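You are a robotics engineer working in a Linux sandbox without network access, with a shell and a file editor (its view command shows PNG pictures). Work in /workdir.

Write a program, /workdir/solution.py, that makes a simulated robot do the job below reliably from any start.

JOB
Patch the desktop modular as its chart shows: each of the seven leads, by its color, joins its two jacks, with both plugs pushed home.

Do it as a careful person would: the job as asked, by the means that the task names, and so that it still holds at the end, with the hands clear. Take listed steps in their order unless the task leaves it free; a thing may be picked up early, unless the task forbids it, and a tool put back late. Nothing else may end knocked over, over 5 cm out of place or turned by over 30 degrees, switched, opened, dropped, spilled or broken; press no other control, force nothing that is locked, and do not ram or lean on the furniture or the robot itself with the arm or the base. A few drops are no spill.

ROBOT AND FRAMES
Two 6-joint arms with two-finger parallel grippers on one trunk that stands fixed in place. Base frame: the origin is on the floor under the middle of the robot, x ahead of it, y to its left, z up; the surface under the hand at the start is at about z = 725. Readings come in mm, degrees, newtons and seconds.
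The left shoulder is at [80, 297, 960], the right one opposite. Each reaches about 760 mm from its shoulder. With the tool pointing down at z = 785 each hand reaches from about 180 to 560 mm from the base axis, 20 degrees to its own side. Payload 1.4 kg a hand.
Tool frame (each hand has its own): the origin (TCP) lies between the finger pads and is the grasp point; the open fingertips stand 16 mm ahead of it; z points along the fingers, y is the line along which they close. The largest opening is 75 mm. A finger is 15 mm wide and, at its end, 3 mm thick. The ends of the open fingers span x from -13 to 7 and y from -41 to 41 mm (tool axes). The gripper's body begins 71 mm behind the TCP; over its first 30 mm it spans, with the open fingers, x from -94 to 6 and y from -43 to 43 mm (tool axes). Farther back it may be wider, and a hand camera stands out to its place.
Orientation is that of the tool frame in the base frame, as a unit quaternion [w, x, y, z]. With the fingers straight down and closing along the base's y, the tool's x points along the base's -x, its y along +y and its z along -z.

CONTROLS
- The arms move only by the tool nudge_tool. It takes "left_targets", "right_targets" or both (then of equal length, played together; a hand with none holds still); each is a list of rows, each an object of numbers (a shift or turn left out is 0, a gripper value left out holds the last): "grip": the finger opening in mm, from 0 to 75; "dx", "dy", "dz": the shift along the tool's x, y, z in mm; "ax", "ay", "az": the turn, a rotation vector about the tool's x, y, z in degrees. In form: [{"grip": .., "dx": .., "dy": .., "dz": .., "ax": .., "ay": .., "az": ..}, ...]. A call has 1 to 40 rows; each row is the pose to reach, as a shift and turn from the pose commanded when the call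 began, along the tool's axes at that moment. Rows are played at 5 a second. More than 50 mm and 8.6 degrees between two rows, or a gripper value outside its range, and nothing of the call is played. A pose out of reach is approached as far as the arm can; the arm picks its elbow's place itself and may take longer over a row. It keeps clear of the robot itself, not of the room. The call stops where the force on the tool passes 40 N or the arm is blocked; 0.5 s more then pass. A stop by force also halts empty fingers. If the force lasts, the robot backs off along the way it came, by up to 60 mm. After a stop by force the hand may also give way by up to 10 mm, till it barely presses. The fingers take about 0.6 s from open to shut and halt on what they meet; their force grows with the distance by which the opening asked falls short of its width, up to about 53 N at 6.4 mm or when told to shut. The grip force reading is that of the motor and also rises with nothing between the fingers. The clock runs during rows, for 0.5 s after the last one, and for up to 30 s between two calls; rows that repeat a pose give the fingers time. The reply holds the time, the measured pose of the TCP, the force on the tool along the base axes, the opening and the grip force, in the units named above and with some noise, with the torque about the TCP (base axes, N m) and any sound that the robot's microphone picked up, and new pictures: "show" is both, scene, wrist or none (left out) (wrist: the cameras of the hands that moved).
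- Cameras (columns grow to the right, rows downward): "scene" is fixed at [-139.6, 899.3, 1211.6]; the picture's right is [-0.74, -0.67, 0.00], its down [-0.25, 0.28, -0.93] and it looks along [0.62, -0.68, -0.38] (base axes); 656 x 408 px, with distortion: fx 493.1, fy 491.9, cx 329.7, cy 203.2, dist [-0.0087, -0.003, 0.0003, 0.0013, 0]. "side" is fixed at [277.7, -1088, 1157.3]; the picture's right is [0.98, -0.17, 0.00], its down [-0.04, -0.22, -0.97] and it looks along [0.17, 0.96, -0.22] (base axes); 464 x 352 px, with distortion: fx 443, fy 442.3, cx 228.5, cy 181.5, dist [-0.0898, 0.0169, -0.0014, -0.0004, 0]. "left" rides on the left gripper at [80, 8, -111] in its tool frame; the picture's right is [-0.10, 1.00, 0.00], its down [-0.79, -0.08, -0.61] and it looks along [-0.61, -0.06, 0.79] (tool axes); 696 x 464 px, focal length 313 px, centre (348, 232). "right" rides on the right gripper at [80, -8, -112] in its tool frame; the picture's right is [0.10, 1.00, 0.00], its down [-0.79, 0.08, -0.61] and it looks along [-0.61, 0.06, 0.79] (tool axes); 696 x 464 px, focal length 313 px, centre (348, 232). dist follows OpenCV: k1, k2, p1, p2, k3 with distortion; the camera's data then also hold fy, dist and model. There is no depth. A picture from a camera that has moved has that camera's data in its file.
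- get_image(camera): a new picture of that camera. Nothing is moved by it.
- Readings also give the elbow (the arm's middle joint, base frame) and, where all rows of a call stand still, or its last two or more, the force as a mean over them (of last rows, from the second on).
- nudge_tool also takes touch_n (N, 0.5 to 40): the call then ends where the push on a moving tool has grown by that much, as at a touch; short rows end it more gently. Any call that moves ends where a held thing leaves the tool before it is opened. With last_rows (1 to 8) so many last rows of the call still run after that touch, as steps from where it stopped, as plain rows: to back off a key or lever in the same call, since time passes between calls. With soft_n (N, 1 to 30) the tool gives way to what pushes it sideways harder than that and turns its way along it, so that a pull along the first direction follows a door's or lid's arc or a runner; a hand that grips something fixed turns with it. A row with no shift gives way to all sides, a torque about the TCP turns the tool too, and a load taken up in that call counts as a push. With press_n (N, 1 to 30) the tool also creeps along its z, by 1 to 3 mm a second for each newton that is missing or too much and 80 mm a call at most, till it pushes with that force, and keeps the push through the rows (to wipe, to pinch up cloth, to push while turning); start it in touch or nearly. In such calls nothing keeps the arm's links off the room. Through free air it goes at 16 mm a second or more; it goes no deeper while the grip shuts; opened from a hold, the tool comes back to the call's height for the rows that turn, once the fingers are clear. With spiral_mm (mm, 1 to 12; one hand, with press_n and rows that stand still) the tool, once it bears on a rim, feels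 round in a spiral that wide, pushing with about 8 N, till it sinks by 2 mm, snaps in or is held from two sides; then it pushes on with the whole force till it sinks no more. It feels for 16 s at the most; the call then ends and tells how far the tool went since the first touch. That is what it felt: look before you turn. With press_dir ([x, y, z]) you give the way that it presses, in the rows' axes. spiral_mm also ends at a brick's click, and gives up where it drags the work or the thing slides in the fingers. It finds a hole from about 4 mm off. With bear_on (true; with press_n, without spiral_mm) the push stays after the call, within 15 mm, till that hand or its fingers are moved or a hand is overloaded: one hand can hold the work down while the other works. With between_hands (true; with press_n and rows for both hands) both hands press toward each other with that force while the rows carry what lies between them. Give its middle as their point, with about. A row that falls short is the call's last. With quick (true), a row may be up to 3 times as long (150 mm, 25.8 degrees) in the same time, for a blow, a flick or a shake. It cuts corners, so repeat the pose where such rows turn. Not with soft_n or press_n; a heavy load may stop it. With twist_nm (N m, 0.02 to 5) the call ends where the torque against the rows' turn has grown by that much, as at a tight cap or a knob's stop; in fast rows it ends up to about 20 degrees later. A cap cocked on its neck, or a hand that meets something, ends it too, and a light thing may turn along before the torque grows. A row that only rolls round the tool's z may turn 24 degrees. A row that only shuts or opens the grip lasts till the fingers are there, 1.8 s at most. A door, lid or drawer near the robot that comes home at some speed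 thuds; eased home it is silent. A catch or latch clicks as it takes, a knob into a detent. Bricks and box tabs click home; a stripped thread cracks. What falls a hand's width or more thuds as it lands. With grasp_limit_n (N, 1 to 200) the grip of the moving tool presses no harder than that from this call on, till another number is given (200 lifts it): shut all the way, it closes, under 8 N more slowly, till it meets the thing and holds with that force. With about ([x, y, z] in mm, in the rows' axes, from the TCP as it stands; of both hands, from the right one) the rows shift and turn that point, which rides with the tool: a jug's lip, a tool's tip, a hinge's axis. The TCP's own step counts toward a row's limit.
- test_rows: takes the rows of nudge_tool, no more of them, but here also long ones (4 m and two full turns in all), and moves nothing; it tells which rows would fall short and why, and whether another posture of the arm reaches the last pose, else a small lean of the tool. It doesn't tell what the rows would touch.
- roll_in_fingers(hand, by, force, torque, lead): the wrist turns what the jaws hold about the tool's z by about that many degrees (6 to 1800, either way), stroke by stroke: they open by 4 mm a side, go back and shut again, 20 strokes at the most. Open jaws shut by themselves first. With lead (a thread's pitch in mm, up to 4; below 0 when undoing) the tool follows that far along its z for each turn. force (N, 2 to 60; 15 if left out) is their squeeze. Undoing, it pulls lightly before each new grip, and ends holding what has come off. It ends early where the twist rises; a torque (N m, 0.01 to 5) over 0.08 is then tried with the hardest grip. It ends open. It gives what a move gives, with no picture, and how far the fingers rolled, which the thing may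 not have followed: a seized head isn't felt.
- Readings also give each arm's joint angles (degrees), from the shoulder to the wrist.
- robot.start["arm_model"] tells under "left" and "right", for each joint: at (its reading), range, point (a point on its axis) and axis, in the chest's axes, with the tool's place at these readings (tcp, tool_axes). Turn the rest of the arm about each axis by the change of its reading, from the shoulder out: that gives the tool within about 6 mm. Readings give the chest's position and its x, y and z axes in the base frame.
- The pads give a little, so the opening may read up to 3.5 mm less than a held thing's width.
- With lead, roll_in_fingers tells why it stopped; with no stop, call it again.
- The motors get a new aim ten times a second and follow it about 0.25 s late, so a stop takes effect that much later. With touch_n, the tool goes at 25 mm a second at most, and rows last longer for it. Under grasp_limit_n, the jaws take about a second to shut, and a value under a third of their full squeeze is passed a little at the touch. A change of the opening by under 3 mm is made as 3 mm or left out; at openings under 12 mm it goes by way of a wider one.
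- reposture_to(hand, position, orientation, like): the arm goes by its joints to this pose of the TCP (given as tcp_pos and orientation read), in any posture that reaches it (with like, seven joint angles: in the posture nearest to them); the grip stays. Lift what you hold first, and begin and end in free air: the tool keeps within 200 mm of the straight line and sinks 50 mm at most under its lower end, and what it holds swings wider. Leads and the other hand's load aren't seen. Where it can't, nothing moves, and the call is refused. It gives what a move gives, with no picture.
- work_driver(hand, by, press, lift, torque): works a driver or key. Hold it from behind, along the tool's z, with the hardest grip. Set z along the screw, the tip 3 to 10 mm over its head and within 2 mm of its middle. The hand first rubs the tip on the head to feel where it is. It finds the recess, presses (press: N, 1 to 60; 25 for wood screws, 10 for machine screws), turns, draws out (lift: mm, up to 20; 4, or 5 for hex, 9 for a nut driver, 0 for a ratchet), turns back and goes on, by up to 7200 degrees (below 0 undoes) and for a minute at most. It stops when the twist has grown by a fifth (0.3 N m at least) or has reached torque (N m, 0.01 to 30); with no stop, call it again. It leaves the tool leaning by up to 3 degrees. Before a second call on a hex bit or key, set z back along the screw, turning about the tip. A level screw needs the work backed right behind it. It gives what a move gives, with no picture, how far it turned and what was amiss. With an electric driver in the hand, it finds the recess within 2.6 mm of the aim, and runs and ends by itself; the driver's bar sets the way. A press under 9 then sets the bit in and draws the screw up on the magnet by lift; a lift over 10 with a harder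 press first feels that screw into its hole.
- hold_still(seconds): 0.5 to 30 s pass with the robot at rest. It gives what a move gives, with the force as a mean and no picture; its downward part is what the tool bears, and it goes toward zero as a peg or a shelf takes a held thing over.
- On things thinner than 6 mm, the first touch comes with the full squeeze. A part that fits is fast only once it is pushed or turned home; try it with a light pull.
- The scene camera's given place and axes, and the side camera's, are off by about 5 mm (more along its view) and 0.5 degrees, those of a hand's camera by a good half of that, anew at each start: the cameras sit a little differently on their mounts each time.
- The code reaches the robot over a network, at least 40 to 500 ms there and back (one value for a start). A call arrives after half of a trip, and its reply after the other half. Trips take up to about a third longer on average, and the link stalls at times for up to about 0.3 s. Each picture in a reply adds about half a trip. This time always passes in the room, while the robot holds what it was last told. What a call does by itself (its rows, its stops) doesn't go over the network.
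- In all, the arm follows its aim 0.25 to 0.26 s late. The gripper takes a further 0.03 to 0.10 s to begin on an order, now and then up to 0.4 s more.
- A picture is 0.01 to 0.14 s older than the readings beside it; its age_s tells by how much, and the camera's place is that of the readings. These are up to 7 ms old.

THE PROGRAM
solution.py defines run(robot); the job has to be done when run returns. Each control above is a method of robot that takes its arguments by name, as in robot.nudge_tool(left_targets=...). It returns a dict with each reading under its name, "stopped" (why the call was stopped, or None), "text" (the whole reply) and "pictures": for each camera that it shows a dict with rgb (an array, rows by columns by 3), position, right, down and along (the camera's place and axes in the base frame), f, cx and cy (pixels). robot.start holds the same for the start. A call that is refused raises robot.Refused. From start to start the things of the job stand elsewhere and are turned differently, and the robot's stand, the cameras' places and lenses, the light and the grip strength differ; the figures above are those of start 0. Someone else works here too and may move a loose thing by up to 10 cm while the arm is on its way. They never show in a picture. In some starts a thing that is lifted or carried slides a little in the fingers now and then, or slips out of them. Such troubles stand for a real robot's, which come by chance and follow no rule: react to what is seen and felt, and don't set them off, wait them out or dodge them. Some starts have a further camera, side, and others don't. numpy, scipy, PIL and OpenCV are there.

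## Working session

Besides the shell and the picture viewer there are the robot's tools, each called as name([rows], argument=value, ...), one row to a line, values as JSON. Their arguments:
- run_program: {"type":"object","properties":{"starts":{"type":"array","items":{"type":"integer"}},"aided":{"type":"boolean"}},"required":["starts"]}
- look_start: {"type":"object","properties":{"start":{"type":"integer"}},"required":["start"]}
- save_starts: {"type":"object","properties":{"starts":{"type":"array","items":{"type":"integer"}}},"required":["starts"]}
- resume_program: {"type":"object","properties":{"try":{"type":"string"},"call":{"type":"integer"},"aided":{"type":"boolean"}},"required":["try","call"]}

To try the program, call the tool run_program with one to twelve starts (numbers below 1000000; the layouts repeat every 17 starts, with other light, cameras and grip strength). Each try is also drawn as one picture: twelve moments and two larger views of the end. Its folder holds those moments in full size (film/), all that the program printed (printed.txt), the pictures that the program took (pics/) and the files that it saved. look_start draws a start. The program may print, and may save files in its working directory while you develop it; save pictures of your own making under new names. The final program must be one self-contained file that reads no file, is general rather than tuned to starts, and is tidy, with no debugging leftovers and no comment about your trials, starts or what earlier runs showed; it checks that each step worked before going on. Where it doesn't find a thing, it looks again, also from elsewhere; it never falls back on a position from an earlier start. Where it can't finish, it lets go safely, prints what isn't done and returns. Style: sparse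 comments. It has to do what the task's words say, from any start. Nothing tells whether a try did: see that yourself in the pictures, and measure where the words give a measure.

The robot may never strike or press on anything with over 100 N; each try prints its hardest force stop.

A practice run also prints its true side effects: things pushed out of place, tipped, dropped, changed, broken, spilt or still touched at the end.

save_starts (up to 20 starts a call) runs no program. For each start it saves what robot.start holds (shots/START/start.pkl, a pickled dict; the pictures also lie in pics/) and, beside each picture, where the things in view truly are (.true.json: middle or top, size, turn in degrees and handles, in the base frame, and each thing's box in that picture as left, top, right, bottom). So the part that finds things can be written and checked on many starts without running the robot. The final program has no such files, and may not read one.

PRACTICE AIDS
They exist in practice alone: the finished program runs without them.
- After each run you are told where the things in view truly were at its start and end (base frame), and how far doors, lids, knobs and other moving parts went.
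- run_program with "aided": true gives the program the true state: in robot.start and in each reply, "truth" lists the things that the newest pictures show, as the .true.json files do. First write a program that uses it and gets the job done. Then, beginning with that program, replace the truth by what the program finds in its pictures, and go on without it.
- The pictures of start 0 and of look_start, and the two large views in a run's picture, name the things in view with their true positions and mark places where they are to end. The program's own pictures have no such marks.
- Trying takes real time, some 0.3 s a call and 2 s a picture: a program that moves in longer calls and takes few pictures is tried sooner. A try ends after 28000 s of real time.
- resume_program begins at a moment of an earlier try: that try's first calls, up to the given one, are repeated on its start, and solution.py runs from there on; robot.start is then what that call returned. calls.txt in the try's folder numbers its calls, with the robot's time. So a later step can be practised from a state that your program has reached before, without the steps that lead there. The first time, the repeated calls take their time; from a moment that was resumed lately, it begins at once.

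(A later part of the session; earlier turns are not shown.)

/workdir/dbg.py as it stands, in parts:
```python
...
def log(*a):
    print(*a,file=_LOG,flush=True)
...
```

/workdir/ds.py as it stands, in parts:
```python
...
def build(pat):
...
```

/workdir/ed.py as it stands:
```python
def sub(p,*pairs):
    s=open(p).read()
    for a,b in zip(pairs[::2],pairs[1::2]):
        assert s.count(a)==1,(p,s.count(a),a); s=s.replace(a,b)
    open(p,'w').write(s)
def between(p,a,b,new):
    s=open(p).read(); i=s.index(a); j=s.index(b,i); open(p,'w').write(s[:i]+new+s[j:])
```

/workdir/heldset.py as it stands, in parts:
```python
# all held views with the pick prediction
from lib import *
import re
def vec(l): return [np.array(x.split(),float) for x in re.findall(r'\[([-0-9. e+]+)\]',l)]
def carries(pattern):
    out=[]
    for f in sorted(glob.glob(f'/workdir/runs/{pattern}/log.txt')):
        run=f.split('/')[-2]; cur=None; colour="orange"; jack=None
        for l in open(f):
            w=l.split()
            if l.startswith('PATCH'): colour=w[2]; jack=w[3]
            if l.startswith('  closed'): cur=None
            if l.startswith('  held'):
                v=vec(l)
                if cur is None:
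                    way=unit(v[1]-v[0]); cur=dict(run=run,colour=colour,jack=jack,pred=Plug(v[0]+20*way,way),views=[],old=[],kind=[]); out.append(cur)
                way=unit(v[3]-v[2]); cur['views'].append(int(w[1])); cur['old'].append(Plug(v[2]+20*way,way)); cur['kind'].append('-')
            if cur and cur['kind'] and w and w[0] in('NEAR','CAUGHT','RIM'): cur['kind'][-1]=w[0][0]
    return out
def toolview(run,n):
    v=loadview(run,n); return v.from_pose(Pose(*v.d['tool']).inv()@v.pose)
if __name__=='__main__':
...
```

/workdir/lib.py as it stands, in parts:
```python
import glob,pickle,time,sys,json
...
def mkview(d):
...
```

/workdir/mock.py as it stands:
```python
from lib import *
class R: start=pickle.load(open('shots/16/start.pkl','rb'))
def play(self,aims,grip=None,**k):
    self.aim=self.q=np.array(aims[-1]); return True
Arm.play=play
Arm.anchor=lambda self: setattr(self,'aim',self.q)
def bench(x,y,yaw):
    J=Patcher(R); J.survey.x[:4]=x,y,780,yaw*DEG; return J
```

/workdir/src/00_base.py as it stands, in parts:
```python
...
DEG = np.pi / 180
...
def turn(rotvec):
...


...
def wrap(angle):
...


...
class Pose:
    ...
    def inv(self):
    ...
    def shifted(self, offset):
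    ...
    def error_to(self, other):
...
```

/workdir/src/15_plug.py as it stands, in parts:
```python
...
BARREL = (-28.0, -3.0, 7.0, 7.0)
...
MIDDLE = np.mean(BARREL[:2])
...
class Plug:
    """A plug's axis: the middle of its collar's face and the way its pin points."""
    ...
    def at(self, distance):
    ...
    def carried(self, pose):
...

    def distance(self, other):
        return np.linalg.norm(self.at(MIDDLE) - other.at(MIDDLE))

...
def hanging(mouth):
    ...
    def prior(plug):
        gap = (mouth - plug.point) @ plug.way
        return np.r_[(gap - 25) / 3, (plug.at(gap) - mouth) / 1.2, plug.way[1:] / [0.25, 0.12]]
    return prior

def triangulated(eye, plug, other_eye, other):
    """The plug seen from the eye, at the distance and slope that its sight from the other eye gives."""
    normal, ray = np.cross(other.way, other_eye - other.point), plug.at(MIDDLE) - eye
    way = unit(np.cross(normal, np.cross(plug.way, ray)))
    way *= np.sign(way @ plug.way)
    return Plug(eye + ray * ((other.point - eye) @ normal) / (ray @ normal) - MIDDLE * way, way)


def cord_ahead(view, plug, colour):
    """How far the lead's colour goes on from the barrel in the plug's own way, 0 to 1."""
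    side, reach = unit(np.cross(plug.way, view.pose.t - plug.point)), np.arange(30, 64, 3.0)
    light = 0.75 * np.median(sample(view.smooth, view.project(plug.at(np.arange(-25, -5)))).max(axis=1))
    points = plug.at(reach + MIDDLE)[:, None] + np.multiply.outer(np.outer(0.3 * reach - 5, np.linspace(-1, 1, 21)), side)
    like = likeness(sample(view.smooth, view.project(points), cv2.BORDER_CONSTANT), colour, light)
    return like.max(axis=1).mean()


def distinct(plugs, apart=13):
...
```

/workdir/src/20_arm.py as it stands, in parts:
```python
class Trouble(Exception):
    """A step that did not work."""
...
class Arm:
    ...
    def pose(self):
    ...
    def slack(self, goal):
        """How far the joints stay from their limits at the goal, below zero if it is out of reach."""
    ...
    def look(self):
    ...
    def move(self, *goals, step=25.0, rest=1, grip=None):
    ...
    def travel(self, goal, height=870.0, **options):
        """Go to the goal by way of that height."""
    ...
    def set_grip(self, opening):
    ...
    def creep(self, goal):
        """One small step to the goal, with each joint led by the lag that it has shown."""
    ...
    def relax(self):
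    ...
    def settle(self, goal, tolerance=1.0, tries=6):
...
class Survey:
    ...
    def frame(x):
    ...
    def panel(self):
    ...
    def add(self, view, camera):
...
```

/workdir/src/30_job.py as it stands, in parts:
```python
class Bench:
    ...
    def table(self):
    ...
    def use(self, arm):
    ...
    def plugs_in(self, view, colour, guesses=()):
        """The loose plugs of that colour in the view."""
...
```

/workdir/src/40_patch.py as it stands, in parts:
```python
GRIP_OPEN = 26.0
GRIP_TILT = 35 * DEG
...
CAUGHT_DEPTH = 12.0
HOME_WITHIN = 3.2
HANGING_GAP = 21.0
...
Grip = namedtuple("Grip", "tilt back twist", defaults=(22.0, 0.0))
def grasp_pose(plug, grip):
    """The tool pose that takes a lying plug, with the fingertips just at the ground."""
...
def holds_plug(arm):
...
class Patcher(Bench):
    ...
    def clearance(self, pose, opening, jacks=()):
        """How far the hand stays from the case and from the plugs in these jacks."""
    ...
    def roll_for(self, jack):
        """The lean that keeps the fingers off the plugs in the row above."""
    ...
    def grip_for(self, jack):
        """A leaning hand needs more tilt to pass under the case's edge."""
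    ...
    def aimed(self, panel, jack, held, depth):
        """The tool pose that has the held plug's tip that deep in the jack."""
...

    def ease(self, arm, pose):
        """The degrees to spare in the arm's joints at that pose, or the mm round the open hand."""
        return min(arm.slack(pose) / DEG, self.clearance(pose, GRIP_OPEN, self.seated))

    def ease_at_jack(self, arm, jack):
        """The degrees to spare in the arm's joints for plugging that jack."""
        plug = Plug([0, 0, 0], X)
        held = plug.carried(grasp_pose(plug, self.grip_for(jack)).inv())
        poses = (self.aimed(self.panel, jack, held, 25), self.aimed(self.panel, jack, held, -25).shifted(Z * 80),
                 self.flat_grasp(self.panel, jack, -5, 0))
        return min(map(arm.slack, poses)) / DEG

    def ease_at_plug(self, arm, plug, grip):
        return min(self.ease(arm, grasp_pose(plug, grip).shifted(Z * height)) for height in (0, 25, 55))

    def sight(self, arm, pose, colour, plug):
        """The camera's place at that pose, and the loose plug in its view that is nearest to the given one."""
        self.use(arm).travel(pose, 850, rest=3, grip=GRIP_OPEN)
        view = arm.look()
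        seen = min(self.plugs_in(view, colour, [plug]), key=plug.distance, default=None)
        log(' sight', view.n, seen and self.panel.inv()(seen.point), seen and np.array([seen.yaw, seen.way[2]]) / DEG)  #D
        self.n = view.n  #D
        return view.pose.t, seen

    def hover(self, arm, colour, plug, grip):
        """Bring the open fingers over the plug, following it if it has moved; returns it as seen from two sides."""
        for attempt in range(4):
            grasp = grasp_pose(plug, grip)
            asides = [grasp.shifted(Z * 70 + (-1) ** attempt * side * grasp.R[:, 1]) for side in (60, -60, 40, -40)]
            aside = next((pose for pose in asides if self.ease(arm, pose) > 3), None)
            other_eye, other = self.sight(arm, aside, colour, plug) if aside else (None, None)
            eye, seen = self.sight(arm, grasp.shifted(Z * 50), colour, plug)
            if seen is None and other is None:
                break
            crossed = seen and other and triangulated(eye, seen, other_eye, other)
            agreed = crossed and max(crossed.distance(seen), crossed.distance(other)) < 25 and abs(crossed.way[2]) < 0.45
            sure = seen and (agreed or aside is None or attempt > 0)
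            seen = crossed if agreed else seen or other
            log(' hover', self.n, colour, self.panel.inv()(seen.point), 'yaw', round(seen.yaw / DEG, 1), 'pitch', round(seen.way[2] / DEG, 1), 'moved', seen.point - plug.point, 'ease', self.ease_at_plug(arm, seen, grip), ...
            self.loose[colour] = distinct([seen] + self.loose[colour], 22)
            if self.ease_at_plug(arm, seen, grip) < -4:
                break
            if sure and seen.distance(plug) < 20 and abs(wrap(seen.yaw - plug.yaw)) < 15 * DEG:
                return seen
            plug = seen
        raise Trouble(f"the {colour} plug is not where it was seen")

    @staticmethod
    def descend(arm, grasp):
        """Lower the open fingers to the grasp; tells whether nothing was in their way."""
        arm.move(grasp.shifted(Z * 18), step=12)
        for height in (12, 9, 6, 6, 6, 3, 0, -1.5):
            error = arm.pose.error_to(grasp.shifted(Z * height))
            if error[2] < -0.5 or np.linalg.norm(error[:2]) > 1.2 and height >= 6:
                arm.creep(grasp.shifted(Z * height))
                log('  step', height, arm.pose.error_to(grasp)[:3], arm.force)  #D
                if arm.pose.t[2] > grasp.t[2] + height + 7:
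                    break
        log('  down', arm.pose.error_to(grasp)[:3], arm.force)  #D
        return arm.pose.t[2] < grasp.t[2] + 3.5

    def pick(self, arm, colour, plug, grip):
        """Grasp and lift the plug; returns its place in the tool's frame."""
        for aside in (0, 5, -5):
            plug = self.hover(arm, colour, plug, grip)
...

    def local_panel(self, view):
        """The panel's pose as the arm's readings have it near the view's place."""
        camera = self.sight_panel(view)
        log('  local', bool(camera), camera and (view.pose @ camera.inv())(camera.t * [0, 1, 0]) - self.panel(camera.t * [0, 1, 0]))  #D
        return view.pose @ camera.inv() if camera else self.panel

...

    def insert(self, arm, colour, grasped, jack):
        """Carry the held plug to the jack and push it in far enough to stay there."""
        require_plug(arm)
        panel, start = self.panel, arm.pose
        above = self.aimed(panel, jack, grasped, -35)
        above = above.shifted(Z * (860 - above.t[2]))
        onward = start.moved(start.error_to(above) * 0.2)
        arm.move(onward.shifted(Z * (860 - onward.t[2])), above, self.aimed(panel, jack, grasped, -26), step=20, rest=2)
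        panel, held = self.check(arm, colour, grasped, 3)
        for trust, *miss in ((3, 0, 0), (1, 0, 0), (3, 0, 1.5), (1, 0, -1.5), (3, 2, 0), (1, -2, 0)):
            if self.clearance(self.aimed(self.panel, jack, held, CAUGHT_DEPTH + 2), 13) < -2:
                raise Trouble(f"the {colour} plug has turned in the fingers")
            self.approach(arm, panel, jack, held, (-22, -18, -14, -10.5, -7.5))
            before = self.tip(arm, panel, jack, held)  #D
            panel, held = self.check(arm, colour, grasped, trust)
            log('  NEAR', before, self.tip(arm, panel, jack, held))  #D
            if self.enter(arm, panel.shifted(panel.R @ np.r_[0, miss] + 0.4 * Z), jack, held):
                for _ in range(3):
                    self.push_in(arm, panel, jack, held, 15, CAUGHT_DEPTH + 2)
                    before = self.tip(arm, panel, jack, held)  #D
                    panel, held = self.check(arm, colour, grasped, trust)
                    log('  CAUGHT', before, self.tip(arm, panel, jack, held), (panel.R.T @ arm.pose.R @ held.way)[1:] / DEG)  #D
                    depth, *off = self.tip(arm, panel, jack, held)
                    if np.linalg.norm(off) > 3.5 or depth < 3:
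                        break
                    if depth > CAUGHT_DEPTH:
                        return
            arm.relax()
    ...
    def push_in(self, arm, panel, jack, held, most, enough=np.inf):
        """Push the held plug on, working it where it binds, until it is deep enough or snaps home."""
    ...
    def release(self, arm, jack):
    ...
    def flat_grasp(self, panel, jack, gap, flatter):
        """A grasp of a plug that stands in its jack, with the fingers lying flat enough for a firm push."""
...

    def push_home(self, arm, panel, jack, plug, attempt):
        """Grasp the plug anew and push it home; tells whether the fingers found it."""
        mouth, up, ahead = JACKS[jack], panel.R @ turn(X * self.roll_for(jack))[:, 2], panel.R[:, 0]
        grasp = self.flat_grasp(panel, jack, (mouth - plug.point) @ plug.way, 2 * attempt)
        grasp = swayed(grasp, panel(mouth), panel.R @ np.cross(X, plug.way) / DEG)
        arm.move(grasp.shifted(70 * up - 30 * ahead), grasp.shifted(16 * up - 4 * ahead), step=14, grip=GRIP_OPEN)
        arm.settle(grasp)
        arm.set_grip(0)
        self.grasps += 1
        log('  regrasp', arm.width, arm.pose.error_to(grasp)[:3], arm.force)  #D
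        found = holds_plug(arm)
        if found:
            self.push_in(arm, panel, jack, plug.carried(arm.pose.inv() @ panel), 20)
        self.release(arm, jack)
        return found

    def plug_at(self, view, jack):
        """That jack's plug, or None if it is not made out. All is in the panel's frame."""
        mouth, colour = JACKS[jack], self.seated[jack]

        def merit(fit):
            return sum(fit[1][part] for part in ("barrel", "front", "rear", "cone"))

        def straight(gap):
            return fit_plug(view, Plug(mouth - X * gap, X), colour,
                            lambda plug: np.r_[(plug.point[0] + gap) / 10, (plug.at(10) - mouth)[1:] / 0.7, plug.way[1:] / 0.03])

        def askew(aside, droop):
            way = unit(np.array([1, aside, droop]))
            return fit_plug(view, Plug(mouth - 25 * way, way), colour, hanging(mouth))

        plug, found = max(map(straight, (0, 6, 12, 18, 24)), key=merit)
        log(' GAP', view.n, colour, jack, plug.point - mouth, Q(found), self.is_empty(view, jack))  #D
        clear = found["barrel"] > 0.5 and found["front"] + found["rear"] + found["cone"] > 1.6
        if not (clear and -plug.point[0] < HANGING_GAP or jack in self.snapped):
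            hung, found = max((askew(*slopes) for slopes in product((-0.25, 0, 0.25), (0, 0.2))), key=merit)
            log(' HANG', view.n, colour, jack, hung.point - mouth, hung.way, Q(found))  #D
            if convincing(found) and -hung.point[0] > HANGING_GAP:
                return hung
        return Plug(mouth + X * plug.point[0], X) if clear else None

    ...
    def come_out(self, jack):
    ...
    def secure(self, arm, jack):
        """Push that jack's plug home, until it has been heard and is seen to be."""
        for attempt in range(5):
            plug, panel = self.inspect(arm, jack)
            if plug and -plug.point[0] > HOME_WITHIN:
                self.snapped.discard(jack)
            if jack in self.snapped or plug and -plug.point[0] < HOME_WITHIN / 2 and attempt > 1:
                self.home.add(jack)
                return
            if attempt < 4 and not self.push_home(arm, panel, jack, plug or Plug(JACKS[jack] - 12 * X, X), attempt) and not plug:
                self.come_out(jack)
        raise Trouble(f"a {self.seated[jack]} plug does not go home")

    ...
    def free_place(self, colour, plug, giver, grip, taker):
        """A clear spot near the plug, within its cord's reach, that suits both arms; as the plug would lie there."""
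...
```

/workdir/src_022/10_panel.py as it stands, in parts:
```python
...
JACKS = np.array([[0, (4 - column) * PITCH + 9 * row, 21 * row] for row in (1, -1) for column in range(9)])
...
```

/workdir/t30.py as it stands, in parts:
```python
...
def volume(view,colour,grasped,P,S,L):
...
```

```bash
cd /workdir; cat > t40.py <<'E'
from t30 import *
P,S,L=np.arange(-12,12.1,1.5),np.arange(-20,14.1,2),np.arange(-10,10.1,.25)
for d in build(sys.argv[1]+'_*'):
    if abs(d['slide'])<7: continue
    out=[]
    for n in d['views']:
        sc=volume(toolview(d['run'],n),d['colour'],Plug(*d['pred']),P,S,L).sum(0)
        i=np.unravel_index(sc.argmax(),sc.shape); out.append(f'{n}:({P[i[0]]:.0f},{S[i[1]]:.0f},{L[i[2]]:.1f})')
    print(d['run'][-3:],d['colour'],d['jack'],round(d['slide'],1),*out)
E
python3 t40.py 023; awk '/^PATCH 1392/,/^PATCH 1489/' runs/023_start213/log.txt | grep -v 'cand\|creep' | cut -c1-170;  awk '/^PATCH 1799/,/regrasp/' runs/023_start213/log.txt | grep -v 'cand\|creep' | cut -c1-170
```

```text
208 yellow 1 7.5 124:(-2,10,-5.0) 125:(0,10,-5.0) 126:(-4,8,-3.5) 127:(-8,8,-3.0)
213 blue 15 -10.3 77:(8,-10,4.8) 78:(0,-2,1.0) 79:(0,-4,1.5)
213 white 17 -7.9 109:(0,-4,2.2) 110:(0,-4,2.2) 111:(0,-4,2.2)
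213 yellow 13 nan 122:(4,-6,0.8) 123:(0,-2,-0.8) 124:(0,-2,-0.8)
213 yellow 1 -13.0 166:(-8,4,-4.2) 167:(-8,2,-3.5) 168:(-3,-4,-1.2)
214 white 6 -7.7 105:(3,-10,6.0) 106:(-12,-8,9.0) 107:(-3,14,9.8)
214 white 17 -10.8 116:(-3,-8,4.0) 117:(-2,0,0.5) 118:(2,-6,2.0)
222 purple 16 nan 92:(-2,-2,0.0) 93:(-2,-2,0.0) 94:(-8,-2,-0.8)
222 white 17 nan 118:(0,2,0.8) 119:(0,4,0.2) 120:(0,4,0.2) 121:(0,0,1.5)
222 white 17 -9.2 130:(-2,4,-1.2) 131:(0,-2,0.2) 132:(-3,-2,0.8)
222 yellow 1 8.1 146:(-3,12,-5.8) 147:(-2,10,-5.2) 148:(-4,10,-4.5) 149:(-6,6,-2.8)
PATCH 1392 yellow 13 left [-135.51 -147.6   -48.07] 21 [16, 12, -5, -5] roll -12
 sight 120 [-127.81 -144.99  -46.95] [20.83 -5.91]
 sight 121 [-129.56 -146.6   -45.59] [20.78 -5.41]
 hover 121 yellow [-130.36 -146.9   -45.16] yaw 20.7 pitch -5.7 moved [5.18 0.4  2.91] ease 21.686646562811802 True True
  step 12 [  0.6    0.49 -12.27] [-1.3  4.   0.5]
  step 9 [  0.28   1.   -10.35] [-2.6  4.7  1.5]
  step 6 [ 1.19 -1.43 -5.53] [-1.1  1.1  0.9]
  step 6 [ 1.57 -1.2  -3.6 ] [-1.8  4.3  0.7]
  step 6 [ 0.69  0.5  -5.47] [-0.3  0.7 -1.5]
  step 3 [-0.6   2.3  -4.98] [-2.1  2.5  2.2]
  step 0 [-0.    2.01 -1.87] [ 0.2 -0.7  2.5]
  step -1.5 [-1.95  0.78 -0.94] [ 0.8 -0.5  3.3]
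  down [-1.95  0.78 -0.94] [ 0.8 -0.5  3.3]
  closed 12.4 [-1.76  0.18  0.11] [-0.2 -0.1  5.4]
  fit [ 1.9 -0.4 -0.8] 15.5
  held 122 12.4 pred [ 1.    0.   10.99] [-36.75   0.    43.79] seen [ 1.67  0.   11.23] [-34.98   0.    45.25]
  local True [ 0.87 -0.1  -0.93]
  fit [ 0.2 -0.8 -1.1] 19.6
  held 123 12.4 pred [ 1.    0.   10.99] [-36.75   0.    43.79] seen [ 2.27  0.   11.3 ] [-35.35   0.    44.24]
  local True [ 0.91  0.09 -0.7 ]
  NEAR [-6.79 -0.46 -0.09] [-7.07 -1.16  1.48]
  TOUCH [-2.77  0.21 -3.1 ]
   press 3 [ 2.82 -0.42  0.69] [-5.5  2.2  1.6]
   press 4 [ 9.59 -0.82 -0.16] [-0.7  0.6 -3.1]
  ENTER True [ 9.59 -0.82 -0.16]
   home 5 0 False [12.52  1.27 -0.05] [-7.6  2.   1.8] [-0.74  0.72 -0.61]
   home 5 0 False [13.01  1.27  0.03] [-9.1  3.6  3.1] [-0.53  0.99 -0.55]
   home 8 2 True [15.39  1.58 -0.34] [-11.4   3.5   2.6] [-1.25  0.69 -0.82]
   home 8 2 False [15.67  1.61 -0.56] [-12.6   3.7   2.8] [-1.15  1.05 -0.82]
  HOME False 13 8 [13.83  0.92 -1.39] [-2.  -0.3  2.7]
  fit [-0.6 -0.8 -1.1] 19.6
  held 124 12.4 pred [ 1.    0.   10.99] [-36.75   0.    43.79] seen [ 2.3  0.  11.3] [-35.75   0.    43.74]
  local True [ 1.35  0.7  -0.24]
  CAUGHT [13.83  0.92 -1.39] [13.52  0.02  0.16] [-1.05 -0.44]
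  local True [ 0.15 -0.74 -0.15]
 GAP 125 yellow 13 [-25.56  -0.09  -0.11] b0.0 c0.2 p0.2 f0.0 r0.4 t0.6 True
 HANG 125 yellow 13 [-25.02  -0.19  -0.93] [1.   0.   0.04] b0.0 c0.2 p0.2 f0.0 r0.6 t0.7
  local True [ 0.25  0.21 -0.78]
 GAP 126 yellow 13 [-22.62   1.1   -0.31] b0.0 c0.1 p0.2 f0.0 r0.1 t0.3 True
 HANG 126 yellow 13 [-24.35   4.31  -0.45] [ 0.98 -0.18  0.02] b0.0 c0.4 p0.2 f0.0 r0.2 t0.4
  local True [0.74 0.25 1.18]
 GAP 127 yellow 13 [ 7.68 -0.08  0.  ] b0.0 c0.0 p0.1 f0.0 r0.0 t0.2 True
 HANG 127 yellow 13 [-23.94  -4.99  -0.48] [0.98 0.21 0.02] b0.0 c0.5 p0.2 f0.0 r0.1 t0.4
  local True [1.32 1.27 0.2 ]
 GAP 128 yellow 13 [-24.54   0.99  -0.23] b0.0 c0.5 p0.3 f0.0 r0.2 t0.6 True
 HANG 128 yellow 13 [-24.03  -0.55  -3.66] [0.99 0.02 0.16] b0.1 c0.1 p0.1 f0.0 r0.4 t0.6
TROUBLE the yellow plug has come out of its jack
PATCH 1489 yellow 13 left [-32.72  -5.8  -48.16] 4 [-1, 0, -5, -5] roll -12
PATCH 1799 yellow 1 left [-84.25 -81.79 -41.36] -10 [20, 20, -57, -57] roll 0
 sight 164 [-88.57 -79.71 -36.03] [-11.4   -3.15]
 sight 165 [-84.57 -82.68 -37.49] [-9.78  2.22]
 hover 165 yellow [-79.64 -83.73 -41.65] yaw -10.1 pitch -0.7 moved [ 4.49 -2.2  -0.3 ] ease 43.192139089365355 True True
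  step 12 [  0.51  -1.02 -10.97] [-3.7  3.   1.2]
  step 9 [ -1.08   0.18 -10.12] [-3.2  3.4  2.1]
  step 6 [-1.54  0.86 -6.46] [-0.1 -0.3  2.8]
  step 6 [-1.35  0.87 -6.32] [-2.2  2.2  0.5]
  step 6 [-0.2  -0.91 -6.47] [-1.9  3.1  1.4]
  step 3 [ 0.03  0.3  -4.25] [ 0.4 -0.5  2.8]
  step 0 [ 0.33 -0.21 -0.29] [0.4 0.6 2.6]
  step -1.5 [-0.39  0.3   1.71] [-2.9  3.2  2.4]
  down [-0.39  0.3   1.71] [-2.9  3.2  2.4]
  closed 12.6 [-0.39  0.4   1.91] [-1.1  2.1  2.3]
  fit [-2.8 -1.3 -2. ] 14.0
  held 166 12.6 pred [-1.02  0.    9.98] [-41.75   0.    38.99] seen [ 1.34  0.   11.08] [-40.76   0.    38.06]
  local True [-1.74  1.52 -2.14]
  fit [-3.9 -1.1 -2.3] 15.3
  held 167 12.6 pred [-1.02  0.    9.98] [-41.75   0.    38.99] seen [ 1.36  0.   11.48] [-41.26   0.    37.63]
  local True [-1.32  2.13 -2.04]
  NEAR [-7.78  0.15 -0.16] [-7.24 -0.69  0.86]
  TOUCH [ 0.04 -0.4  -0.73]
   press 3 [ 4.72 -0.23  2.18] [-6.3  1.1  1. ]
  ENTER True [ 4.72 -0.23  2.18]
   home 5 0 False [ 8.35  0.56 -0.72] [-5.5 -0.4 -1.6] [ 0.08 -0.04  0.1 ]
   home 5 0 False [12.8   0.62 -1.15] [-7.6 -0.7 -1.8] [ 0.15 -0.16  0.25]
   home 5 0 False [15.71  0.56 -1.02] [-8.7 -0.3 -0.4] [ 0.15 -0.16  0.25]
  HOME False 1 5 [14.58  0.3  -1.61] [-0.7  0.4  1. ]
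  fit [-2.6 -1.5 -2. ] 17.0
  held 168 12.6 pred [-1.02  0.    9.98] [-41.75   0.    38.99] seen [ 1.49  0.   10.86] [-40.5   0.   38. ]
  local True [-0.36  1.97 -1.8 ]
  CAUGHT [14.58  0.3  -1.61] [13.66  0.05 -2.01] [ 0.27 -1.84]
  local True [-1.22  1.03 -2.01]
 GAP 169 yellow 1 [-27.53  -1.88  -0.33] b1.0 c1.0 p0.7 f1.0 r0.8 t0.6 False
 HANG 169 yellow 1 [-25.72  -2.02  -1.72] [1.   0.04 0.03] b1.0 c0.9 p0.7 f1.0 r0.8 t0.4
  regrasp 12.4 [1.17 0.26 1.  ] [2.1 0.7 0.3]
```

```bash
cd /workdir; cat > t41.py <<'E'
from ds import *
for pat in ('02[12]_*','023_*'):
    D=[d for d in build(pat) if d['gap'] is not None]
    print(pat,'true',np.histogram([29.7-d['gap'] for d in D],np.arange(0,26))[0]); print('believed',np.histogram([d['caught'][0] for d in D],np.arange(0,26))[0])
from mock import bench
J=bench(520,170,0)
for jack,seated in ((4,{}),(13,{}),(13,{5:'a'}),(11,{1:'a'})):
    J.seated=seated; g=J.grip_for(jack); plug=Plug([0,0,0],X); held=plug.carried(grasp_pose(plug,g).inv())
    print(jack,round(J.roll_for(jack)/DEG),[round(J.clearance(J.aimed(J.panel,jack,held,d),13),1) for d in (10,14,18,22,26,30)])
E
python3 t41.py
```

```text
02[12]_* true [  0   0   0   0   0   0   0   0   0   0   0   0   0   0   7  22 103  96   7   0   0   0   0   0   0]
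believed [ 0  0  0  0  0  0  0  0  0  0  0  0  0 12 44 69 72 32  6  1  0  0  0  0  0]
023_* true [ 0  0  1  1  1  0  1  1  0  0  0  1  0  0  2  7 43 27  0  0  0  0  0  0  0]
believed [ 0  0  0  0  0  0  0  0  0  0  0  0  1  8  7 10 14 22 12  8  4  1  0  1  0]
4 0 [np.float64(23.6), np.float64(20.0), np.float64(16.5), np.float64(13.3), np.float64(9.4), np.float64(6.4)]
13 0 [np.float64(13.9), np.float64(9.9), np.float64(5.9), np.float64(3.1), np.float64(2.0), np.float64(-2.0)]
13 -12 [np.float64(11.7), np.float64(8.5), np.float64(8.5), np.float64(6.4), np.float64(2.4), np.float64(-1.6)]
11 0 [np.float64(13.9), np.float64(9.9), np.float64(5.9), np.float64(3.1), np.float64(2.0), np.float64(-2.0)]
```

```bash
cd /workdir; awk '/GAP 169/,/^PATCH 2104/' runs/023_start213/log.txt | grep -v 'cand\|creep\|local' | cut -c1-230 | head -90; python3 sv.py 3 1.5 200 30 300 250 023_213:169,170,171,172,173,175
```

```text
 GAP 169 yellow 1 [-27.53  -1.88  -0.33] b1.0 c1.0 p0.7 f1.0 r0.8 t0.6 False
 HANG 169 yellow 1 [-25.72  -2.02  -1.72] [1.   0.04 0.03] b1.0 c0.9 p0.7 f1.0 r0.8 t0.4
  regrasp 12.4 [1.17 0.26 1.  ] [2.1 0.7 0.3]
   home 5 0 False [ 5.59  0.49 -4.12] [-14.   -0.5   4.1] [-0.83 -0.16  0.77]
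   home 5 0 False [ 5.79  0.23 -4.72] [-14.6   0.2   6. ] [-0.66  0.1   0.48]
   home 8 2 True [ 6.53 -1.51 -6.25] [-13.5   1.7   6.7] [-1.56  1.39 -0.43]
   home 8 4 True [ 6.83 -1.2  -7.03] [-12.4   1.5   5.2] [-1.62  1.64 -0.33]
   home 10 4 True [ 7.33 -0.97 -7.08] [-14.5   2.5   4.6] [-1.67  1.43 -0.23]
   home 10 6 True [ 7.83 -0.91 -7.79] [-13.2   2.1   4.5] [-1.77  1.79 -0.29]
   home 12.5 5 True [ 8.71 -0.69 -7.79] [-13.   2.   4.] [-1.62  2.05 -0.32]
   home 12.5 8 True [ 9.1  -0.53 -7.88] [-13.5   2.3   3.9] [-1.71  2.05 -0.38]
   home 15 6 True [ 9.81 -0.61 -7.99] [-13.9   2.6   4.6] [-1.77  2.41 -0.28]
   home 17.5 8 True [10.9  -0.31 -8.25] [-14.9   2.7   4.3] [-1.52  2.46 -0.26]
   home 20 5 True [11.71 -0.41 -8.57] [-17.    1.6   3.9] [-1.43  2.82 -0.2 ]
  HOME False 1 20 [  8.62   0.73 -11.36] [-2.9 -0.5  2.3]
 GAP 170 yellow 1 [-28.55  -0.72  -0.44] b1.0 c0.9 p0.7 f1.0 r0.9 t0.6 False
 HANG 170 yellow 1 [-26.05  -0.83  -2.3 ] [1.   0.01 0.07] b1.0 c0.9 p0.7 f1.0 r0.9 t0.3
  regrasp 12.4 [ 0.94 -1.39 -0.29] [ 2.4  0.6 -0.5]
   home 5 0 False [ 5.53 -0.19 -4.82] [-11.3  -1.2   1.9] [ 0.18 -0.04  0.26]
   home 5 0 False [ 5.85 -0.44 -6.38] [-13.    0.2   3.1] [0.07 0.48 0.2 ]
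   home 8 2 True [ 6.43 -1.69 -7.91] [-12.8   1.8   4.8] [-1.37  1.64 -0.67]
   home 8 4 True [ 6.96 -1.7  -8.11] [-12.1   1.8   2.4] [-1.49  1.48 -0.48]
   home 10 4 True [ 7.33 -1.29 -8.5 ] [-13.9   2.4   3.7] [-1.33  1.64 -0.51]
   home 10 6 True [ 7.73 -1.23 -8.69] [-14.    1.9   5.9] [-1.43  1.64 -0.57]
   home 12.5 5 True [ 8.44 -1.39 -8.66] [-14.8   2.3   4.4] [-1.43  1.79 -0.57]
   home 12.5 8 True [ 8.85 -1.14 -8.79] [-14.2   2.2   4.3] [-1.46  1.99 -0.32]
   home 15 6 True [ 9.83 -1.13 -8.68] [-16.    2.9   4. ] [-1.5   2.24 -0.47]
   home 17.5 8 True [10.86 -1.06 -8.67] [-15.9   2.6   3.4] [-1.37  2.14 -0.25]
   home 20 5 True [11.74 -0.98 -8.54] [-19.3   3.1   5.1] [-1.47  2.55 -0.31]
  HOME False 1 20 [  9.03  -1.7  -11.7 ] [-4.2  0.8  3.6]
 GAP 171 yellow 1 [-27.02  -1.16  -0.4 ] b1.0 c0.7 p0.7 f0.0 r0.6 t0.7 False
 HANG 171 yellow 1 [-26.74  -1.43  -2.9 ] [1.   0.02 0.08] b1.0 c1.0 p0.7 f1.0 r0.9 t0.7
  regrasp 12.2 [-1.28 -1.33 -1.22] [-2.4 -1.1  2.4]
   home 5 0 False [ 4.61 -1.19 -6.18] [-10.8  -1.1   3.1] [-0.54  0.49  0.4 ]
   home 5 0 False [ 4.7  -1.3  -6.58] [-11.4  -0.7   2.4] [-0.66  0.59  0.18]
   home 8 2 True [ 5.76 -2.82 -7.92] [-10.9   1.8   2.9] [-1.52  1.52 -0.77]
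   home 8 4 True [ 6.27 -2.72 -8.01] [-10.9   2.    2.6] [-1.43  1.42 -0.71]
   home 10 4 True [ 6.95 -2.55 -7.15] [-13.6   2.6   3.2] [-1.52  1.36 -0.77]
   home 10 6 True [ 7.36 -1.97 -6.71] [-14.2   2.2   5. ] [-1.86  1.35 -0.45]
   !! 1990.2 left [474.1 258.9 809. ] [-1.1  0.1  1.4] ['stopped in row 3 (left hand): the force on the tool passed its limit at 40 N (the readings are from after the stop); the commanded pose is now the measured one']
TROUBLE the plug has slipped in the fingers
 GAP 172 yellow 1 [-23.31  -0.55  -0.35] b0.7 c0.0 p0.7 f0.0 r0.6 t0.6 False
 HANG 172 yellow 1 [-24.23  -0.9   -8.19] [0.94 0.02 0.33] b1.0 c1.0 p0.4 f1.0 r1.0 t0.6
   short left 8.971818878823521 [460.13 257.26 803.53] [  8.18  39.22 154.26 -85.27  95.86  -0.45]
   !! 2006.8 left [451.  259.1 779.9] [-3.8 -0.9  8.5] ['stopped in row 2 (left hand): the force on the tool passed its limit at 53 N (the readings are from after the stop); the commanded pose is now the measured one']
TROUBLE the left arm was stopped: stopped in row 2 (left hand): the force on the tool passed its limit at 53 N (the readings are from after the stop); the commanded pose is now the measured one
 GAP 173 yellow 1 [-23.79  -0.53  -0.46] b0.7 c0.0 p0.8 f0.0 r0.7 t0.6 False
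 HANG 173 yellow 1 [-24.1   -0.93  -8.13] [0.95 0.02 0.32] b1.0 c1.0 p0.6 f0.9 r1.0 t0.6
   short left 7.563712122531978 [460.09 257.38 803.98] [  8.18  39.17 154.35 -85.27  95.92  -0.48]
  regrasp 11.8 [-2.06 -0.84 -5.95] [-14.8   0.3  29.4]
   home 5 0 False [ 8.03 -1.11 -9.51] [-6.7 -0.1 -1.4] [ 0.26  0.2  -0.2 ]
   home 5 0 False [  8.06  -0.99 -10.22] [-12.1   0.    3.9] [ 0.25  0.97 -0.19]
   home 8 2 True [ 8.51 -3.15 -9.8 ] [-10.1   1.4   3.1] [-1.45  2.07 -0.85]
   home 8 4 True [ 8.71 -2.73 -9.07] [-12.    1.7   4.1] [-1.81  1.96 -0.66]
   !! 2042.9 left [493.2 260.9 819.9] [1.1 0.4 0.2] ['stopped in row 6 (left hand): the held thing left the tool; the commanded pose is now the measured one']
TROUBLE the plug has slipped in the fingers
 GAP 174 yellow 1 [-19.97  -0.53  -0.21] b0.4 c0.0 p0.8 f0.0 r0.7 t0.3 False
 HANG 174 yellow 1 [-24.95  -0.92  -8.55] [0.95 0.01 0.31] b1.0 c1.0 p0.4 f0.8 r1.0 t0.2
   short left 5.695192616052776 [459.11 257.59 804.29] [  7.75  39.02 154.67 -85.27  94.82  -0.81]
  regrasp 11.4 [-1.21 -0.16 -5.13] [-12.9  -0.8  26.8]
   home 5 0 False [  6.87  -0.24 -10.85] [-2.4 -1.4 -4.7] [0.35 0.82 0.24]
   home 5 0 False [  6.92  -0.13 -11.21] [-7.9 -0.3 -0.2] [0.34 1.33 0.24]
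   !! 2070.9 left [493.8 259.  821.4] [-1.  1.  0.] ['stopped in row 6 (left hand): the held thing left the tool; the commanded pose is now the measured one']
TROUBLE the plug has slipped in the fingers
 GAP 175 yellow 1 [2.71 0.26 0.  ] b0.0 c0.0 p0.2 f0.0 r0.0 t0.2 True
 HANG 175 yellow 1 [-23.76   2.66   0.06] [ 0.99 -0.1   0.01] b0.0 c0.0 p0.2 f0.0 r0.0 t0.6
 GAP 176 yellow 1 [ 2.67  0.11 -0.05] b0.0 c0.0 p0.2 f0.0 r0.0 t0.3 True
 HANG 176 yellow 1 [-24.28   2.53  -0.32] [ 1.   -0.09  0.02] b0.0 c0.0 p0.0 f0.0 r0.0 t0.4
 GAP 177 yellow 1 [-2.95 -0.48 -0.28] b0.0 c0.0 p0.3 f0.0 r0.0 t0.9 True
 HANG 177 yellow 1 [-23.59   5.57   1.25] [ 0.97 -0.23 -0.04] b0.0 c0.0 p0.2 f0.0 r0.0 t0.6
 GAP 178 yellow 1 [ 0.43  0.35 -0.01] b0.0 c0.0 p0.6 f0.0 r0.0 t0.9 True
 HANG 178 yellow 1 [-22.81   2.53   0.01] [ 0.99 -0.1   0.03] b0.0 c0.0 p0.4 f0.0 r0.0 t0.7
TROUBLE the yellow plug has come out of its jack
PATCH 2104 yellow 1 left [-24.26 150.98 -48.13] 21 [-8, -1, -57, -59] roll 0
```

View /workdir/v/a.png

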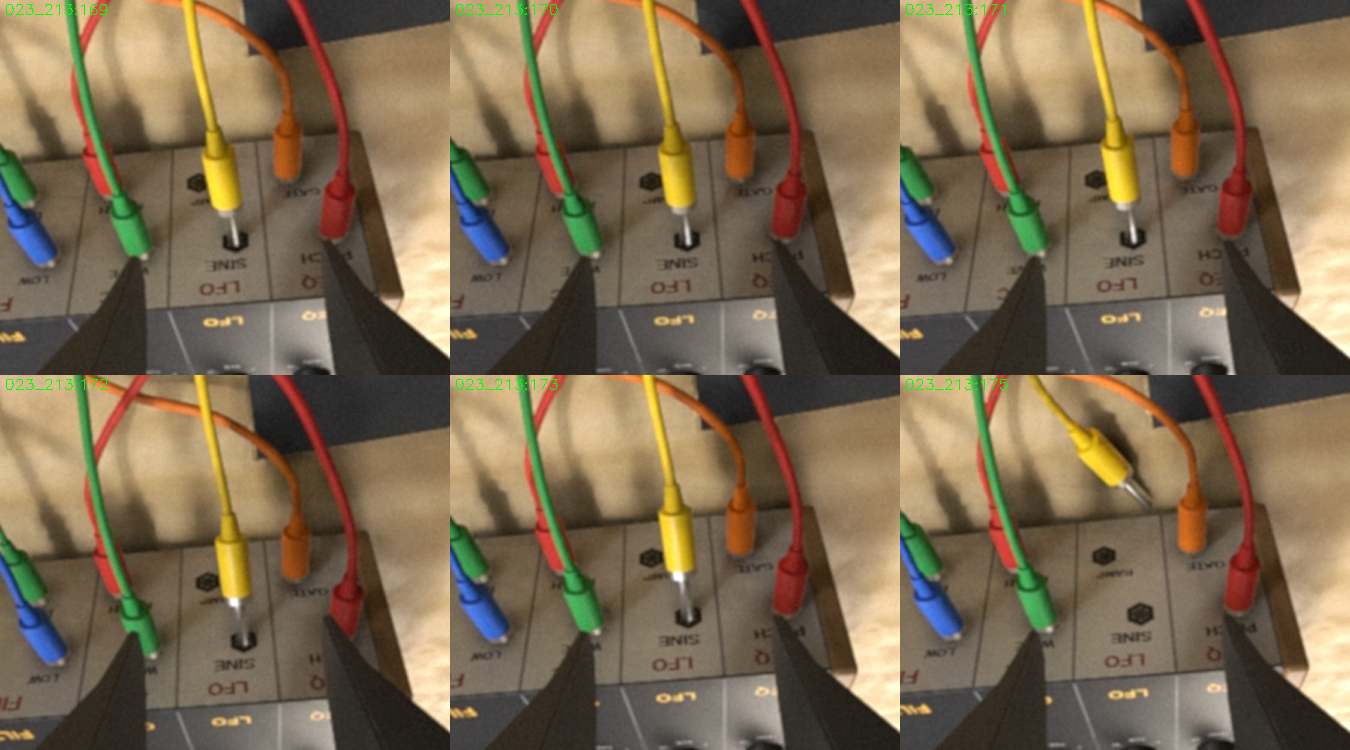

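```bash
cd /workdir; cp -r src src_023; python3 - <<'E'
from ed import *
P='src/40_patch.py'
between('src/15_plug.py','def triangulated','def cord_ahead','')
sub('src/15_plug.py','plug.way[1:] / [0.25, 0.12]]','(plug.way[1:] - [0, 0.2]) / [0.25, 0.12]]',
'''    def distance(self, other):''','''    def raised(self, eye, height):
        """The plug that looks the same from the eye and lies so much higher."""
        ray = eye - self.at(MIDDLE)
        return Plug(self.point + ray * height / ray[2], self.way)

    def distance(self, other):''')
between(P,'    def sight(self','    def local_panel','''    def hover(self, arm, colour, plug, grip):
        """Bring the open fingers over the plug, following it if it has moved; returns it and the place it is seen from."""
        for _ in range(4):
            self.use(arm).travel(grasp_pose(plug, grip).shifted(Z * 50), 850, rest=3, grip=GRIP_OPEN)
            view = arm.look()
            seen = min(self.plugs_in(view, colour, [plug]), key=plug.distance, default=None)
            if seen is None:
                break
            log(' hover', view.n, colour, self.panel.inv()(seen.point), 'yaw', round(seen.yaw / DEG, 1), 'pitch', round(seen.way[2] / DEG, 1), 'moved', seen.point - plug.point, 'ease', self.ease_at_plug(arm, seen, grip), True, True)  #D
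            self.loose[colour] = distinct([seen] + self.loose[colour], 22)
            if self.ease_at_plug(arm, seen, grip) < -4:
                break
            if seen.distance(plug) < 20 and abs(wrap(seen.yaw - plug.yaw)) < 15 * DEG:
                return seen, view.pose.t
            plug = seen
        raise Trouble(f"the {colour} plug is not where it was seen")

    @staticmethod
    def touch_down(arm, grasp):
        """Lower the open fingers until they meet the ground; returns how far above the grasp that is."""
        arm.move(grasp.shifted(Z * 18), step=12)
        arm.creep(grasp.shifted(Z * 13))
        arm.settle(grasp.shifted(Z * 8), tolerance=1.5, tries=3)
        for height in (5, 2, -1, -3.5):
            arm.creep(grasp.shifted(Z * height))
            log('  step', height, arm.pose.error_to(grasp)[:3], arm.force)  #D
            above = arm.pose.t[2] - grasp.t[2]
            if above < -2 or above > height + 7:
                break
        log('  down', arm.pose.error_to(grasp)[:3], arm.force)  #D
        return max(above, -2)

    def pick(self, arm, colour, plug, grip):
        """Grasp and lift the plug; returns its place in the tool's frame."""
        for aside in (0, 5, -5):
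            plug, eye = self.hover(arm, colour, plug, grip)
            offset = aside * grasp_pose(plug, grip).R[:, 1]
            rise = self.touch_down(arm, grasp_pose(plug, grip).shifted(offset))
            if 2.5 < rise < 9:
                plug = plug.raised(eye, rise)
                rise = self.touch_down(arm, grasp_pose(plug, grip).shifted(offset))
            if rise < 3:
                break
        else:
            raise Trouble(f"something lies in the way of the {colour} plug")
        plug = plug.raised(eye, 0.7 * rise)
        self.picked_at = grasp_pose(plug, grip)
        arm.relax()
        arm.set_grip(0)
        self.grasps += 1
        log('  closed', arm.width, arm.pose.error_to(self.picked_at)[:3], arm.force)  #D
        if not (holds_plug(arm) or grip.back > -BARREL[0] and 3 < arm.width < 16):
            raise Trouble(f"the fingers missed the {colour} plug")
        self.carrying, held = True, plug.carried(arm.pose.inv())
        arm.move(arm.pose.shifted(Z * 30), step=10, rest=0)
        return Plug(held.point * [1, 0, 1], held.way * [1, 0, 1])

''')
between(P,'    def ease(self','    def ease_at_jack','')
between(P,'    def ease_at_plug','    def hover','''    def ease_at_plug(self, arm, plug, grip):
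        """The degrees to spare in the arm's joints, or the mm round the hand, for taking that plug."""
        grasp = grasp_pose(plug, grip)
        return min(arm.slack(grasp) / DEG, arm.slack(grasp.shifted(Z * 60)) / DEG,
                   *(self.clearance(grasp.shifted(Z * height), GRIP_OPEN, self.seated) for height in (0, 25, 50)))

''')
between(P,'    def push_home','    def plug_at','''    def regrasp(self, arm, grasp, jack):
        up, ahead = self.panel.R @ turn(X * self.roll_for(jack))[:, 2], self.panel.R[:, 0]
        arm.move(grasp.shifted(70 * up - 30 * ahead), grasp.shifted(16 * up - 4 * ahead), step=14, grip=GRIP_OPEN)
        arm.settle(grasp)
        arm.set_grip(0)
        self.grasps += 1
        log('  regrasp', arm.width, arm.pose.error_to(grasp)[:3], arm.force)  #D

    def push_home(self, arm, panel, jack, gap, attempt):
        """Grasp the plug anew and push it home; tells whether the fingers found it."""
        self.regrasp(arm, self.flat_grasp(panel, jack, gap, 2 * attempt), jack)
        found = holds_plug(arm)
        if found:
            self.push_in(arm, panel, jack, Plug(JACKS[jack] - X * gap, X).carried(arm.pose.inv() @ panel), 20)
        self.release(arm, jack)
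        return found

    def take_out(self, arm, panel, jack, plug):
        """Grasp a plug that hangs by its tip, to have it laid on the table."""
        colour, grip = self.seated[jack], Grip(GRIP_TILT)
        place = self.free_place(colour, plug.carried(panel), arm, grip, arm)
        self.picked_at, self.loose[colour] = grasp_pose(place, grip), [place] + self.loose[colour]
        grasp = self.flat_grasp(panel, jack, -26, -9).shifted(panel.R @ (plug.at(-22) - JACKS[jack]))
        self.use(arm).travel(grasp.shifted(Z * 80 - 30 * panel.R[:, 0]), 860)
        self.regrasp(arm, grasp, jack)
        self.carrying = True

''')
sub(P,'''            if plug and -plug.point[0] > HOME_WITHIN:
                self.snapped.discard(jack)
            if jack in self.snapped or plug and -plug.point[0] < HOME_WITHIN / 2 and attempt > 1:
                self.home.add(jack)
                return
            if attempt < 4 and not self.push_home(arm, panel, jack, plug or Plug(JACKS[jack] - 12 * X, X), attempt) and not plug:
''','''            gap = -plug.point[0] if plug else 12
            if plug and gap > HOME_WITHIN:
                self.snapped.discard(jack)
            if jack in self.snapped or gap < HOME_WITHIN / 2 and attempt > 1:
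                self.home.add(jack)
                return
            if gap > HANGING_GAP:
                self.take_out(arm, panel, jack, plug)
                self.come_out(jack)
            if attempt < 4 and not self.push_home(arm, panel, jack, gap, attempt) and not plug:
''','product((-0.25, 0, 0.25), (0, 0.2))','product((-0.25, 0, 0.25), (0.1, 0.3))',
'''                    self.push_in(arm, panel, jack, held, 15, CAUGHT_DEPTH + 2)
''','''                    self.push_in(arm, panel, jack, held, 15, self.deepest(jack, held))
''',
'''            if self.clearance(self.aimed(self.panel, jack, held, CAUGHT_DEPTH + 2), 13) < -2:
                raise Trouble(f"the {colour} plug has turned in the fingers")
            self.approach''','''            self.deepest(jack, held)
            self.approach''',
'''    def insert(self''','''    def deepest(self, jack, held):
        """How deep to push the held plug with this grasp: past the jack's first spring, as far as the hand has room."""
        for depth, room in ((17.5, 2), (16, 1), (14, -2)):
            if self.clearance(self.aimed(self.panel, jack, held, depth), 13) > room:
                return depth
        raise Trouble("the plug has turned in the fingers")

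    def insert(self''')
E
grep -n 'flat_grasp' src/40_patch.py; ./mk.sh e12.py
```

```text
86:                 self.flat_grasp(self.panel, jack, -5, 0))
260:    def flat_grasp(self, panel, jack, gap, flatter):
275:        self.regrasp(arm, self.flat_grasp(panel, jack, gap, 2 * attempt), jack)
287:        grasp = self.flat_grasp(panel, jack, -26, -9).shifted(panel.R @ (plug.at(-22) - JACKS[jack]))
```

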